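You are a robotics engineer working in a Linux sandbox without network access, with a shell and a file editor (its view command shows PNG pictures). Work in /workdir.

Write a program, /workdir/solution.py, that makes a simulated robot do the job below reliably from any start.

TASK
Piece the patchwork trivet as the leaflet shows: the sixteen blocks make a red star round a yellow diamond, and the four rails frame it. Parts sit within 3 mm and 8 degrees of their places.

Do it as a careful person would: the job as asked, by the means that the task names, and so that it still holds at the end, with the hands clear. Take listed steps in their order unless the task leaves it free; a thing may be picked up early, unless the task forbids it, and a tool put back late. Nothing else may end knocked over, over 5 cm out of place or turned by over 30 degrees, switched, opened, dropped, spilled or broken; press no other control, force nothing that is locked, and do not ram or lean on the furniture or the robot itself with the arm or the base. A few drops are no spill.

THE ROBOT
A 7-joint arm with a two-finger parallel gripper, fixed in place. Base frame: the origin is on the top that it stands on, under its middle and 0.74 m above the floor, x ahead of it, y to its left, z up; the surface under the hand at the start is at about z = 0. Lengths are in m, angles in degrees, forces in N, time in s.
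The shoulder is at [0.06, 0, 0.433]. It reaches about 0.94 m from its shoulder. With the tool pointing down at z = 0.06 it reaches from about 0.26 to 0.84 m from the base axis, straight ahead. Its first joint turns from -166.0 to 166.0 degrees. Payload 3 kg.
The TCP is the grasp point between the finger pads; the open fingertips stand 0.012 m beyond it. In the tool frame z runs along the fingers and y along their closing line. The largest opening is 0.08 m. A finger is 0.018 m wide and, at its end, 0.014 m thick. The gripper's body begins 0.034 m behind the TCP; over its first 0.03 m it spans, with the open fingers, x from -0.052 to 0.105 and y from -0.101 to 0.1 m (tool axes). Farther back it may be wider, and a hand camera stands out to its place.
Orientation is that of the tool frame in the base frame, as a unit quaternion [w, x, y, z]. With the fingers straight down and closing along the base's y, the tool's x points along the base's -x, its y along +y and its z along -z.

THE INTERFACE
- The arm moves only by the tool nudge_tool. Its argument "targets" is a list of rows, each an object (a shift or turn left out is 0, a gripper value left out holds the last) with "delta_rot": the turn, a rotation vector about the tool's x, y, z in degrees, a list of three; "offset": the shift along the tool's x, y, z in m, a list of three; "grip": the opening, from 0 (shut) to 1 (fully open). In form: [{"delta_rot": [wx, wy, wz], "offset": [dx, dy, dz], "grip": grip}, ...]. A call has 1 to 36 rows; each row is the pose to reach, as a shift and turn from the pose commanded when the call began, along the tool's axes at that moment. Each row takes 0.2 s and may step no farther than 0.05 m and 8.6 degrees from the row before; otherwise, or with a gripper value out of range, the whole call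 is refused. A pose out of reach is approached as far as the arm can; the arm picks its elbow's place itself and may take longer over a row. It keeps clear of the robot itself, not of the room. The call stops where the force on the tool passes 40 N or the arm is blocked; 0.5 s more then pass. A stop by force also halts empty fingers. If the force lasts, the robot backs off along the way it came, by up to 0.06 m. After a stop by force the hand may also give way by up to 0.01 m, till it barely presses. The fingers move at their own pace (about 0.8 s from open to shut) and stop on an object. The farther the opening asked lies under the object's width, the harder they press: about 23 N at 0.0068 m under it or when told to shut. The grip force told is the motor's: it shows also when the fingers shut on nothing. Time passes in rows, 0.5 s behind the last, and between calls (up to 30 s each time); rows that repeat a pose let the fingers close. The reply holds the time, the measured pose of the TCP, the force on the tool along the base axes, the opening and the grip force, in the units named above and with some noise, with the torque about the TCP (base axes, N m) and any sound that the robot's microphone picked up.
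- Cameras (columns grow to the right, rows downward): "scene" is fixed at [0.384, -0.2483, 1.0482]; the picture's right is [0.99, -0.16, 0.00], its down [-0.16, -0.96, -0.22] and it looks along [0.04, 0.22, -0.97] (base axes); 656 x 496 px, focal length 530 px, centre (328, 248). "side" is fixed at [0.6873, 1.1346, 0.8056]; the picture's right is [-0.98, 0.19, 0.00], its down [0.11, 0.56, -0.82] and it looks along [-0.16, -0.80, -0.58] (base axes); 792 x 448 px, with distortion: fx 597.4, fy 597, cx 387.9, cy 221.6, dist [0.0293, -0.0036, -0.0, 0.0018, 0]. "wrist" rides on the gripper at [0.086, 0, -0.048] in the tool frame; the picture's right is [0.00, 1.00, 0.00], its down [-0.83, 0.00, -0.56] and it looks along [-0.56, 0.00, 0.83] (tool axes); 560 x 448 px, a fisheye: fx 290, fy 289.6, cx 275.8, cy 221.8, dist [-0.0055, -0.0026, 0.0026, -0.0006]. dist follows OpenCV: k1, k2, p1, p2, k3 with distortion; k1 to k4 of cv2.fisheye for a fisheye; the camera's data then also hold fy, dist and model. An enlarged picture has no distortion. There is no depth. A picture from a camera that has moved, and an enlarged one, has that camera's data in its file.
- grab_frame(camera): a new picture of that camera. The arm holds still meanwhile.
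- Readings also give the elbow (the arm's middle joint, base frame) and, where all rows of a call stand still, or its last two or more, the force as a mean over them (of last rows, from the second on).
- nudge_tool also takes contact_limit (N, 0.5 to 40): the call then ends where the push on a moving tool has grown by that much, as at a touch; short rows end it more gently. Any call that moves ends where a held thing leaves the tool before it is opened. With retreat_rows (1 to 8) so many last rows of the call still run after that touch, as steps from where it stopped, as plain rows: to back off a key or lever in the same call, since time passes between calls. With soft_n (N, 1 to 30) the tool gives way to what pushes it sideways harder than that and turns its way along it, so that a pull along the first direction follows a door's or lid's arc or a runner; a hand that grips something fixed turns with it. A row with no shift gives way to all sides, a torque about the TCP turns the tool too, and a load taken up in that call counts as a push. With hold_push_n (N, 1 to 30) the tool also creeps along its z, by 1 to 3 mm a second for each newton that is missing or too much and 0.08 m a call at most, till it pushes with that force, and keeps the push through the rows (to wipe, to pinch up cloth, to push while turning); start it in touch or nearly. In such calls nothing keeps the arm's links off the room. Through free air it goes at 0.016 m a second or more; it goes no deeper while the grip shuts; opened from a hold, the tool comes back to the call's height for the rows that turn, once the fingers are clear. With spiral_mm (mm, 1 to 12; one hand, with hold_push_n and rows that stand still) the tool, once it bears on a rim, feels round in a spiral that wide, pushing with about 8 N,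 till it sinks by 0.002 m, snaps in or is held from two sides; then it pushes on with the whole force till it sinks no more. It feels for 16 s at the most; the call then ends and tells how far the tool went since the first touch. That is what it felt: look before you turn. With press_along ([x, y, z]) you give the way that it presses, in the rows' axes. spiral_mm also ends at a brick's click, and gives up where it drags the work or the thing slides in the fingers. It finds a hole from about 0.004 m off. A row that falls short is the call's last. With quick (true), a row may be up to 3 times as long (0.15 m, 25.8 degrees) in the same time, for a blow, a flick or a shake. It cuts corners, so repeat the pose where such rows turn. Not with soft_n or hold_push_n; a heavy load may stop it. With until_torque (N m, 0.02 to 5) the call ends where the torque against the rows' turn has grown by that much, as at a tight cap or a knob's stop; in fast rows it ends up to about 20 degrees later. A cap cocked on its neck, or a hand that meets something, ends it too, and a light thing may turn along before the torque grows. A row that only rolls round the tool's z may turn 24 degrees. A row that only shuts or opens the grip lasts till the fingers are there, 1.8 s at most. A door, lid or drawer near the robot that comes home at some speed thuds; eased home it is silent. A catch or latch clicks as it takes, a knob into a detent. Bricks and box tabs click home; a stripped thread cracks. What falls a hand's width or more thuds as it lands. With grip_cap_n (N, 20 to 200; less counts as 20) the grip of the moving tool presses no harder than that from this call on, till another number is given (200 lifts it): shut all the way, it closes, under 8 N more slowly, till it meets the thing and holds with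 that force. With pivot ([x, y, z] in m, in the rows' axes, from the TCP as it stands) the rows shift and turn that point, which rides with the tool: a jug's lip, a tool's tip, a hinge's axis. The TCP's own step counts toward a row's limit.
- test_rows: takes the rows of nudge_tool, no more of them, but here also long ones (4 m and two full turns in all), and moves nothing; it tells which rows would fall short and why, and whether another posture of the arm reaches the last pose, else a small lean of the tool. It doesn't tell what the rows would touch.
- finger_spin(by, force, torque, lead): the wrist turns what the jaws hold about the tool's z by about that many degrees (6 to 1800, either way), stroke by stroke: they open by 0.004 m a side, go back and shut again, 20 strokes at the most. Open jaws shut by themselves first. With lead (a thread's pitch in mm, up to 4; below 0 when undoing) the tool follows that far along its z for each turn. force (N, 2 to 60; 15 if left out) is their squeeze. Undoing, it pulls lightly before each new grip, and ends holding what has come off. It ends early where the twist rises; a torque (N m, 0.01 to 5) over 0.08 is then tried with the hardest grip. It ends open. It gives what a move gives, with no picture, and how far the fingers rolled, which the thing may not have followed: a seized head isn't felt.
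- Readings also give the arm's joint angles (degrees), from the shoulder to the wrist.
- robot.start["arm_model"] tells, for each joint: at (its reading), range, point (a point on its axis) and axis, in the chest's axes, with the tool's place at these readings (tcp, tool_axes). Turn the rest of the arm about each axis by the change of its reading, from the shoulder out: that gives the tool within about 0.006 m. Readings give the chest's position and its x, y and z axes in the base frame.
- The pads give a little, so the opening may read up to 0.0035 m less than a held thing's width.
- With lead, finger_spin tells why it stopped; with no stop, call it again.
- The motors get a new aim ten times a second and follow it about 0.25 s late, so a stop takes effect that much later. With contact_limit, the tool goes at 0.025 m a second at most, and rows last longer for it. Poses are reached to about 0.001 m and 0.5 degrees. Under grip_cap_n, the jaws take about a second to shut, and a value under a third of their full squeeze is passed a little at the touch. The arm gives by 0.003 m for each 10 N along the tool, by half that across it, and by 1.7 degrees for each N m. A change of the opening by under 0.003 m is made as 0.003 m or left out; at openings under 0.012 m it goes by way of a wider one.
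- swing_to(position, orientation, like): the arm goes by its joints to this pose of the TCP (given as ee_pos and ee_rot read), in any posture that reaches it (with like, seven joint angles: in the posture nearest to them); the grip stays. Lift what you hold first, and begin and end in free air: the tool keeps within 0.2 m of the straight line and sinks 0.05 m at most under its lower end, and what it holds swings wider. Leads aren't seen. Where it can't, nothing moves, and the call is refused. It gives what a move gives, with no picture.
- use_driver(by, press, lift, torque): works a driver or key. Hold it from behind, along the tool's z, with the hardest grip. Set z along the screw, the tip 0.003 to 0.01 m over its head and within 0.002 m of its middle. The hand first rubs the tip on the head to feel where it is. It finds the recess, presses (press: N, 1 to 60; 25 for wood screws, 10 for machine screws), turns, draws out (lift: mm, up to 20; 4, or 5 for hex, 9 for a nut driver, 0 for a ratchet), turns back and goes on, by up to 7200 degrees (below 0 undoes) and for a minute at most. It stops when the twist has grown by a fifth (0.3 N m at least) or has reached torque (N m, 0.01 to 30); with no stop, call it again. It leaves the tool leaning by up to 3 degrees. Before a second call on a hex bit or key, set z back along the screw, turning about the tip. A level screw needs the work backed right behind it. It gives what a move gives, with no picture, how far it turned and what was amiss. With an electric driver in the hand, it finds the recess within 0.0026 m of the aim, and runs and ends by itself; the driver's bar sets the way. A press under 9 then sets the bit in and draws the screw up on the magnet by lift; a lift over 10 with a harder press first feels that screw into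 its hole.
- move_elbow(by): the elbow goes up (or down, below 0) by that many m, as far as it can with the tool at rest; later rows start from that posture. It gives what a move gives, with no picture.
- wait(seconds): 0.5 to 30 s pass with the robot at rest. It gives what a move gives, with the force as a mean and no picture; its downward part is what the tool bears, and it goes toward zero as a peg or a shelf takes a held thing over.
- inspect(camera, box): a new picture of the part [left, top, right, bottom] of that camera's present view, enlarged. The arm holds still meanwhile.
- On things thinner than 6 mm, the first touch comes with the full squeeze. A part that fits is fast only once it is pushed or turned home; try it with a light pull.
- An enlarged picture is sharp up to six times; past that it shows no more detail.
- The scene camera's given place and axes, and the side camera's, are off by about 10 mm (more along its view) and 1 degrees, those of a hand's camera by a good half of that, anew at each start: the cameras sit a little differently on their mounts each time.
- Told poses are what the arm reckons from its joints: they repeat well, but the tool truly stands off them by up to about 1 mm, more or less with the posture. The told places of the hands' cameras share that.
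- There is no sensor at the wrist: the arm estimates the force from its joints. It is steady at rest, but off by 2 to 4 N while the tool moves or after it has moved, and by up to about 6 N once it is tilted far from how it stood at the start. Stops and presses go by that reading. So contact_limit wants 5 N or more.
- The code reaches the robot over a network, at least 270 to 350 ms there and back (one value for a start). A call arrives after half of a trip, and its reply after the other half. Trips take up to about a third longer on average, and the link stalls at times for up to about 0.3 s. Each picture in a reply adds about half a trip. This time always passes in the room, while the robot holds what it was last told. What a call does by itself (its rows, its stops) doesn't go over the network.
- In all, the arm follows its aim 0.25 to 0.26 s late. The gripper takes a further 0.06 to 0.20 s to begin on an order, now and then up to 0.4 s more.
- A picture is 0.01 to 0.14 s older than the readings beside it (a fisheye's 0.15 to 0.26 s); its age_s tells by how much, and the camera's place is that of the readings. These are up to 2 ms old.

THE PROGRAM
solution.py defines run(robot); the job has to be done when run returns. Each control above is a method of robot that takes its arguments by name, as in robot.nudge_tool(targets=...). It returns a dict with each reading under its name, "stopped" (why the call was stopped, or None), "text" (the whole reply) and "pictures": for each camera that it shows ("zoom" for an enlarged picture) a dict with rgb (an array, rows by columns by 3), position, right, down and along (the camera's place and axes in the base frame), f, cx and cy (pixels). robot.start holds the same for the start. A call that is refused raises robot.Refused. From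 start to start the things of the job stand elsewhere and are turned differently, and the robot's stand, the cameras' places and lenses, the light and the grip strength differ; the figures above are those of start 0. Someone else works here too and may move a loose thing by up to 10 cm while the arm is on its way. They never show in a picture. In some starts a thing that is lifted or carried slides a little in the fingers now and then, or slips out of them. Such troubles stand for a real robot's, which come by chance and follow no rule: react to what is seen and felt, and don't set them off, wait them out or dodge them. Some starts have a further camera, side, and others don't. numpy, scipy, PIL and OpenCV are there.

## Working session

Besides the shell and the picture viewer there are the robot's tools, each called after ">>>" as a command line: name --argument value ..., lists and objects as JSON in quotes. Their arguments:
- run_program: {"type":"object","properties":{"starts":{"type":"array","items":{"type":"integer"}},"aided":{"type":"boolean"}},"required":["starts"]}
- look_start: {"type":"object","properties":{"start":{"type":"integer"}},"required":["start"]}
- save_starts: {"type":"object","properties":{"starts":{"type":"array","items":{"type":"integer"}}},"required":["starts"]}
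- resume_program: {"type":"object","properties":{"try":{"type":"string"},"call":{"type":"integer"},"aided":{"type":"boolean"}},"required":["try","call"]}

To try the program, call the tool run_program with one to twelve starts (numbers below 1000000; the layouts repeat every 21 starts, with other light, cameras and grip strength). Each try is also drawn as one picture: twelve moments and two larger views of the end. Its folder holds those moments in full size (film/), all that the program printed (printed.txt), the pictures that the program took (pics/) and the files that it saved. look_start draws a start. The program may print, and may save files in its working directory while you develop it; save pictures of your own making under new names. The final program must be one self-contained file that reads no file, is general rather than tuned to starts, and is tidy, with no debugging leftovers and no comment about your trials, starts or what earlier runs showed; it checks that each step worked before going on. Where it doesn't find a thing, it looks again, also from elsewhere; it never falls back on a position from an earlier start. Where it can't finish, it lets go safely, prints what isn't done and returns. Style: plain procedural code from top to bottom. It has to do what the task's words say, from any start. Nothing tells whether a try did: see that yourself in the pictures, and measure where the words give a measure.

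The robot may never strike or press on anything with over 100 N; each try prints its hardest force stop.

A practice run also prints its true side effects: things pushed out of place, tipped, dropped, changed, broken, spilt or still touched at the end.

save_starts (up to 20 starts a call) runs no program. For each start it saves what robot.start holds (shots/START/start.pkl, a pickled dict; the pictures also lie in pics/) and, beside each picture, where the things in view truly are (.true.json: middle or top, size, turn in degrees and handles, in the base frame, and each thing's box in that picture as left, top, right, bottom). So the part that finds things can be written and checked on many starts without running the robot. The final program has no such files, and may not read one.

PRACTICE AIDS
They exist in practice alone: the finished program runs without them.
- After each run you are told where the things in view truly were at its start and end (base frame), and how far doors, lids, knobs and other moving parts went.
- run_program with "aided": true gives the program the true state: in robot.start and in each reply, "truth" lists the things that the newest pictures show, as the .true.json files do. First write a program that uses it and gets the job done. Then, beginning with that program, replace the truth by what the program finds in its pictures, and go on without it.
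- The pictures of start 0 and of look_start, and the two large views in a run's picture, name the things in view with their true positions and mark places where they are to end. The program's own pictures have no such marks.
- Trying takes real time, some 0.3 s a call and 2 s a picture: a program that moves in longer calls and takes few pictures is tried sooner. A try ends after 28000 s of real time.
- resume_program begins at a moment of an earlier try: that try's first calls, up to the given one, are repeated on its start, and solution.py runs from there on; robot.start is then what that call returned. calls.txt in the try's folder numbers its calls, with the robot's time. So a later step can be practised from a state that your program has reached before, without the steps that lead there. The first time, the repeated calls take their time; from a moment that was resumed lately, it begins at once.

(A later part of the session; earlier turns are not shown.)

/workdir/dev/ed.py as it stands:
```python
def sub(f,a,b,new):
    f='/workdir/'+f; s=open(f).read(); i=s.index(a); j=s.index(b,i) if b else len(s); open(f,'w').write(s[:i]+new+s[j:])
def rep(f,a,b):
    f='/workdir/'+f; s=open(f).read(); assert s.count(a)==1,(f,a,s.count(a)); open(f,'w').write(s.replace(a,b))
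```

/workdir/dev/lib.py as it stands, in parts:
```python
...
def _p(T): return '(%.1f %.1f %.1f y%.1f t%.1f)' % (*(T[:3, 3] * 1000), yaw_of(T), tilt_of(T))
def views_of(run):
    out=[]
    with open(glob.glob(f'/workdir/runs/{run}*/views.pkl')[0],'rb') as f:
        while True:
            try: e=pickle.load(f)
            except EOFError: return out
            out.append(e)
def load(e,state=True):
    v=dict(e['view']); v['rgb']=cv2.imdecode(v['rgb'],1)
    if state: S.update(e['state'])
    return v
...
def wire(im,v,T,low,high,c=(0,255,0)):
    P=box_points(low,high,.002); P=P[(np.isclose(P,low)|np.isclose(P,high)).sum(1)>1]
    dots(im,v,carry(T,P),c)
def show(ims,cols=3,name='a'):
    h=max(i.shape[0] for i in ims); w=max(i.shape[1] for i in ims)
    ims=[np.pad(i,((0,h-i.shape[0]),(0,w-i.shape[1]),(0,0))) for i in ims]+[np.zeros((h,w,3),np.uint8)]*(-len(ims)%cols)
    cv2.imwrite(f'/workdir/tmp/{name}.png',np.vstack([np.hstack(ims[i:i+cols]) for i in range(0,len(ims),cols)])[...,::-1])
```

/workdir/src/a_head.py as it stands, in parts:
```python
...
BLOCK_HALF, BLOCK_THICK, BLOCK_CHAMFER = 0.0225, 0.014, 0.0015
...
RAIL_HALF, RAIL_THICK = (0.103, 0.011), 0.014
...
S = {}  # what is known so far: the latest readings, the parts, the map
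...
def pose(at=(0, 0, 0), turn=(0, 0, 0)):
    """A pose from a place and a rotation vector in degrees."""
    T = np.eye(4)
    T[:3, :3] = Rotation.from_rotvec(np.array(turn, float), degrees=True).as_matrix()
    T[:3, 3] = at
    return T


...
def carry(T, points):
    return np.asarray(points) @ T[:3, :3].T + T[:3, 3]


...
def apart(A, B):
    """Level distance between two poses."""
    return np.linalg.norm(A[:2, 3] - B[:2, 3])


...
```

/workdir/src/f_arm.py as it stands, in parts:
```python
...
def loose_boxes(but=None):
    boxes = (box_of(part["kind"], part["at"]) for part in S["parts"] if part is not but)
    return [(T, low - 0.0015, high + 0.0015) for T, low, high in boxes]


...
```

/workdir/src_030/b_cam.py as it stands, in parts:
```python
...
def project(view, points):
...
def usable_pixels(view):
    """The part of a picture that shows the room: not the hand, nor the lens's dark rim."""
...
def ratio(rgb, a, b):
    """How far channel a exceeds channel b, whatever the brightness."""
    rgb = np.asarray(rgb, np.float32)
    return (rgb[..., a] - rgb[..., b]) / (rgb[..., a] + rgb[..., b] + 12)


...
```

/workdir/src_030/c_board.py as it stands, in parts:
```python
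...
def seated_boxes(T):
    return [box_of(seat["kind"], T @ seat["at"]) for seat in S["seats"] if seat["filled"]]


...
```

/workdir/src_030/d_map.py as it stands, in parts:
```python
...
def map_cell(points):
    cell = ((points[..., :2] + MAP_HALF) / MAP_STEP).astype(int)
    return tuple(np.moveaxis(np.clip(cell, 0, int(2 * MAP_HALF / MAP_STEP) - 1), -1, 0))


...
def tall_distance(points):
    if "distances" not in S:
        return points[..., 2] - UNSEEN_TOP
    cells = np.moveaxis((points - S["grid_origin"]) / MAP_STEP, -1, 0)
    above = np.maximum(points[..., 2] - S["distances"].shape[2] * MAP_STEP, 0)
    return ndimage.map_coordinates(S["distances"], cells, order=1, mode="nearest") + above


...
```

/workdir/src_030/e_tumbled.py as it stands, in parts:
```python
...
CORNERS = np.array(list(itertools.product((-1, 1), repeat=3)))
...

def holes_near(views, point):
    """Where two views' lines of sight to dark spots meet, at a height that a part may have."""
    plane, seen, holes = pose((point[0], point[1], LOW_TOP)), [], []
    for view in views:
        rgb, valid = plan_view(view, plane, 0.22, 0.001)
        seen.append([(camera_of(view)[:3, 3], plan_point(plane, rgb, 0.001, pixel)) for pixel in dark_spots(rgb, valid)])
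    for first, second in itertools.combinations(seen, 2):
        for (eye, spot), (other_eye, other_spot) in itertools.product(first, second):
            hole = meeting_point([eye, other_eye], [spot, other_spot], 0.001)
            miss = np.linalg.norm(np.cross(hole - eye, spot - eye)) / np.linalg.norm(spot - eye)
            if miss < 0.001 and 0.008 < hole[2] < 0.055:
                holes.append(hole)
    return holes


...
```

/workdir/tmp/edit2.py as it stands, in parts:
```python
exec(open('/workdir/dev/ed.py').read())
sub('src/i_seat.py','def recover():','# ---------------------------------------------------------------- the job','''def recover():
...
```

View /workdir/tmp/a.png

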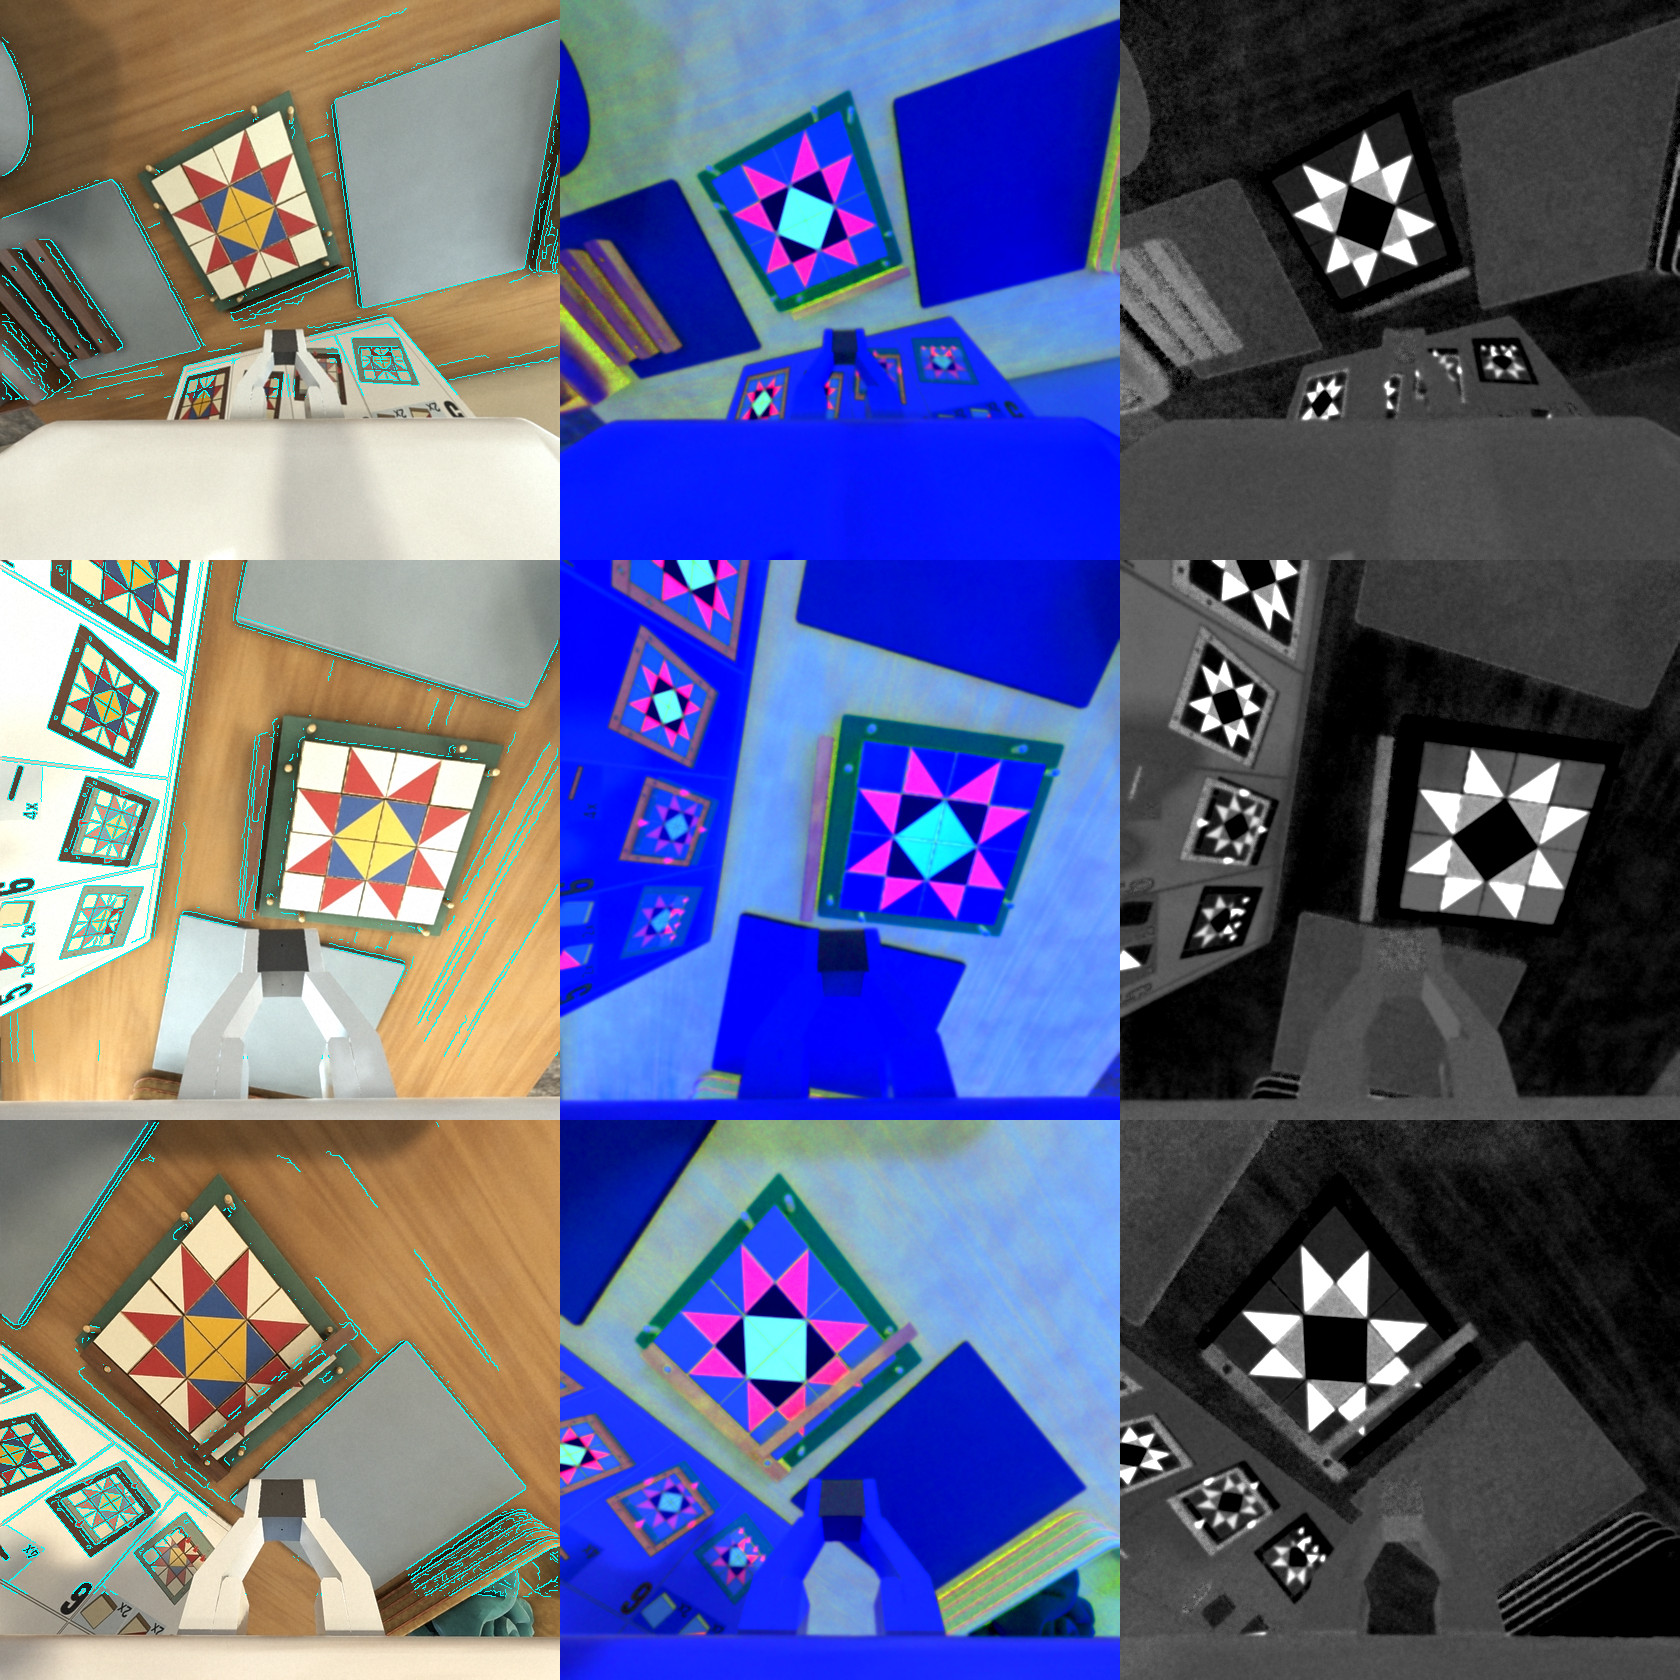

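```bash
cd /workdir && cat > tmp/edit3.py <<'EOF'
exec(open('/workdir/dev/ed.py').read())
sub('src/e_tumbled.py','def holes_near(views, point):',None,'''def strange_brown(view):
    """1 where the picture has the hue of a rail's top and no known rail is, 0 where it has not, and 0.3 where it cannot tell."""
    rgb = cv2.GaussianBlur(view["rgb"], (0, 0), 0.8)
    red, warm = ratio(rgb, 0, 1), ratio(rgb, 1, 2)
    usable = usable_pixels(view) > 0
    table = usable & (red > 0.05) & (warm > red + 0.03)
    least = np.median((red - warm)[table]) + 0.045 if table.sum() > 1000 else -0.03
    brown = np.float32((red > 0.045) & (red < 0.25) & (red - warm > least))
    brown[~usable] = 0.3
    rails = [box for box in seated_boxes(S["board"]) + loose_boxes() if box[2][0] > BLOCK_HALF + 0.01]
    for T, low, high in rails:
        corners = project(view, carry(T, np.where(CORNERS > 0, high, low))).clip(-2e4, 2e4).round().astype(np.int32)
        cv2.fillConvexPoly(brown, cv2.convexHull(corners), 0.3)
    return brown


def strip_points(strips, along, across):
    """Points on strips (x, y, z, yaw, pitch, half width), given in half lengths along them and half widths across."""
    x, y, z, yaw, pitch, half = strips.T[..., None]
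    u, v = np.multiply(along, RAIL_HALF[0]), np.multiply(across, half)
    return np.stack([x + u * np.cos(yaw) - v * np.sin(yaw), y + u * np.sin(yaw) + v * np.cos(yaw), z + u * pitch], -1)


def brown_share(view, brown, points):
    u, v = np.moveaxis((project(view, points) + 0.5).astype(int).clip(0, np.array(brown.shape[::-1]) - 1), -1, 0)
    return brown[v, u].mean(-1)


def fallen_rail(views, point):
    """The pose of the top of a rail not known so far, whichever side it lies on; None if the views show none near the point.

    As for a tumbled block, random strips are scored and varied: they should be brown all along, and their surroundings not.
    """
    random, maps = np.random.default_rng(0), [strange_brown(view) for view in views]
    centres = point * (1, 1, 0) + random.uniform((-0.2, -0.2, 0.012), (0.2, 0.2, 0.055), (200000, 3))
    centres = centres[np.mean([brown_share(view, brown, centres[:, None]) for view, brown in zip(views, maps)], 0) > 0.7]
    if not len(centres):
        return None
    strips = np.hstack([random.choice(centres, 60000), random.uniform((0, -0.15, 0.007), (np.pi, 0.15, 0.011), (60000, 3))])
    ticks = np.linspace(-0.97, 0.97, 12)
    for step, keep in zip(np.geomspace(0.006, 0.0004, 14), np.geomspace(1000, 20, 14).astype(int)):
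        strips[:, 5] = strips[:, 5].clip(0.0065, 0.012)
        middle, edge = strip_points(strips, ticks, 0), np.tile([-1, 1], 6)
        inner, outer = strip_points(strips, ticks, 0.85 * edge), strip_points(strips, ticks, -1.15 * edge)
        ends = strip_points(strips, np.tile([-1.03, 1.03], 2), np.repeat([-0.5, 0.5], 2))
        scores = 0
        for view, brown in zip(views, maps):
            brown = cv2.GaussianBlur(brown, (0, 0), max(0.7, 0.4 * step * view["focal"][0] / 0.25))
            shares = [brown_share(view, brown, points) for points in (middle, inner, outer, ends)]
            scores = scores + np.dot((0.5, 0.5, -0.5, -0.25), shares) / len(views)
        clear = np.minimum(middle[..., 2] - S["heights"][map_cell(middle)] - 0.006, tall_distance(middle) + 0.002)
        scores *= (np.median(clear, 1) > 0) & (middle[..., 2].min(1) > 0.01)
        best = np.argsort(-scores)[:keep]
        (*at, yaw, pitch, _), score = strips[best[0]], scores[best[0]]
        best = np.resize(best, 4000)
        strips = strips[best] + random.normal(size=(4000, 6)) * (np.arange(4000) >= keep)[:, None] * step * (0.7, 0.7, 0.5, 6, 6, 0.2)
    S["dbg"] = score, strips[0, 5]
    return pose(at, (0, 0, np.degrees(yaw))) @ pose(turn=(0, -np.degrees(pitch), 0)) if score > 0.5 else None


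''')
EOF
python3 tmp/edit3.py
cat > dev/t69.py <<'EOF'
exec(open('/workdir/dev/lib.py').read())
ims=[]
for a in sys.argv[1:]:
    run,ns=a.split(':'); V=views_of(run); S.update(pickle.load(open(glob.glob(f'/workdir/runs/{run}*/S.pkl')[0],'rb')))
    for n in map(int,ns.split(',')):
        vs=[load(V[k]) for k in (n-2,n-1,n)]; point=np.array(V[n]['args'][0])
        S['parts']=[p for p in S['parts'] if p['kind']!='rail' or 'eye' not in p and p['doubt']>0 or apart(p['at'],pose(point))>.2]
        S['dbg']=None; t=time.time(); T=fallen_rail(vs,point); print(run,n,T is not None and _p(T),S['dbg'],'%.1fs'%(time.time()-t))
        for v in vs:
            im=v['rgb'].copy(); b=strange_brown(v); im[b==1]=im[b==1]//2+np.uint8([0,0,127])
            if T is not None: wire(im,v,T,np.array([-.103,-S['dbg'][1],0]),np.array([.103,S['dbg'][1],1e-4]))
            c=project(v,point if T is None else T[:3,3]).astype(int); h=int(v['focal'][0]*.55); im=np.pad(im,((h,h),(h,h),(0,0)))[c[1]:c[1]+2*h,c[0]:c[0]+2*h]
            ims.append(cv2.resize(im,(300,300),interpolation=cv2.INTER_AREA))
show(ims,6)
EOF
python3 dev/t69.py 031_start126:164,171,200,231 031_start145:198,277 031_start137:181,188 031_start146:150,160 031_start140:213,225
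```

```text
031_start126 164 (528.8 -26.5 20.8 y52.5 t1.6) (np.float64(0.7955792041805883), np.float64(0.007843593284904068)) 0.9s
031_start126 171 (447.3 93.9 23.0 y141.7 t7.3) (np.float64(0.7821212833126386), np.float64(0.012)) 0.8s
031_start126 200 (527.3 -25.0 22.4 y54.4 t3.7) (np.float64(0.5181953954937246), np.float64(0.0065)) 0.8s
031_start126 231 (536.4 -19.7 14.1 y52.0 t1.1) (np.float64(0.5054308287799358), np.float64(0.0102522500063829)) 0.8s
031_start145 198 (432.2 14.2 46.1 y130.0 t0.0) (np.float64(0.7480933672438066), np.float64(0.0070841400590073)) 0.8s
031_start145 277 (476.7 44.4 23.3 y131.8 t0.8) (np.float64(0.6298265972485145), np.float64(0.01138872315082368)) 0.8s
031_start137 181 (586.4 -43.3 13.8 y40.5 t1.9) (np.float64(0.8183603955515839), np.float64(0.011585160247743666)) 0.9s
031_start137 188 (576.7 159.1 12.5 y133.5 t0.9) (np.float64(0.8188286672035854), np.float64(0.011982818310723876)) 0.9s
031_start146 150 (459.5 336.4 14.3 y99.8 t1.1) (np.float64(0.6894626716772715), np.float64(0.011236727647726713)) 0.8s
031_start146 160 (208.2 304.5 40.2 y96.8 t0.8) (np.float64(0.7807560556878645), np.float64(0.01147918630553285)) 0.8s
031_start140 213 (470.3 61.6 24.1 y135.1 t0.2) (np.float64(0.8468079035325597), np.float64(0.011395382655722193)) 0.8s
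031_start140 225 (470.4 61.2 24.0 y135.2 t0.2) (np.float64(0.8339469923327367), np.float64(0.011176613479208663)) 0.8s
```

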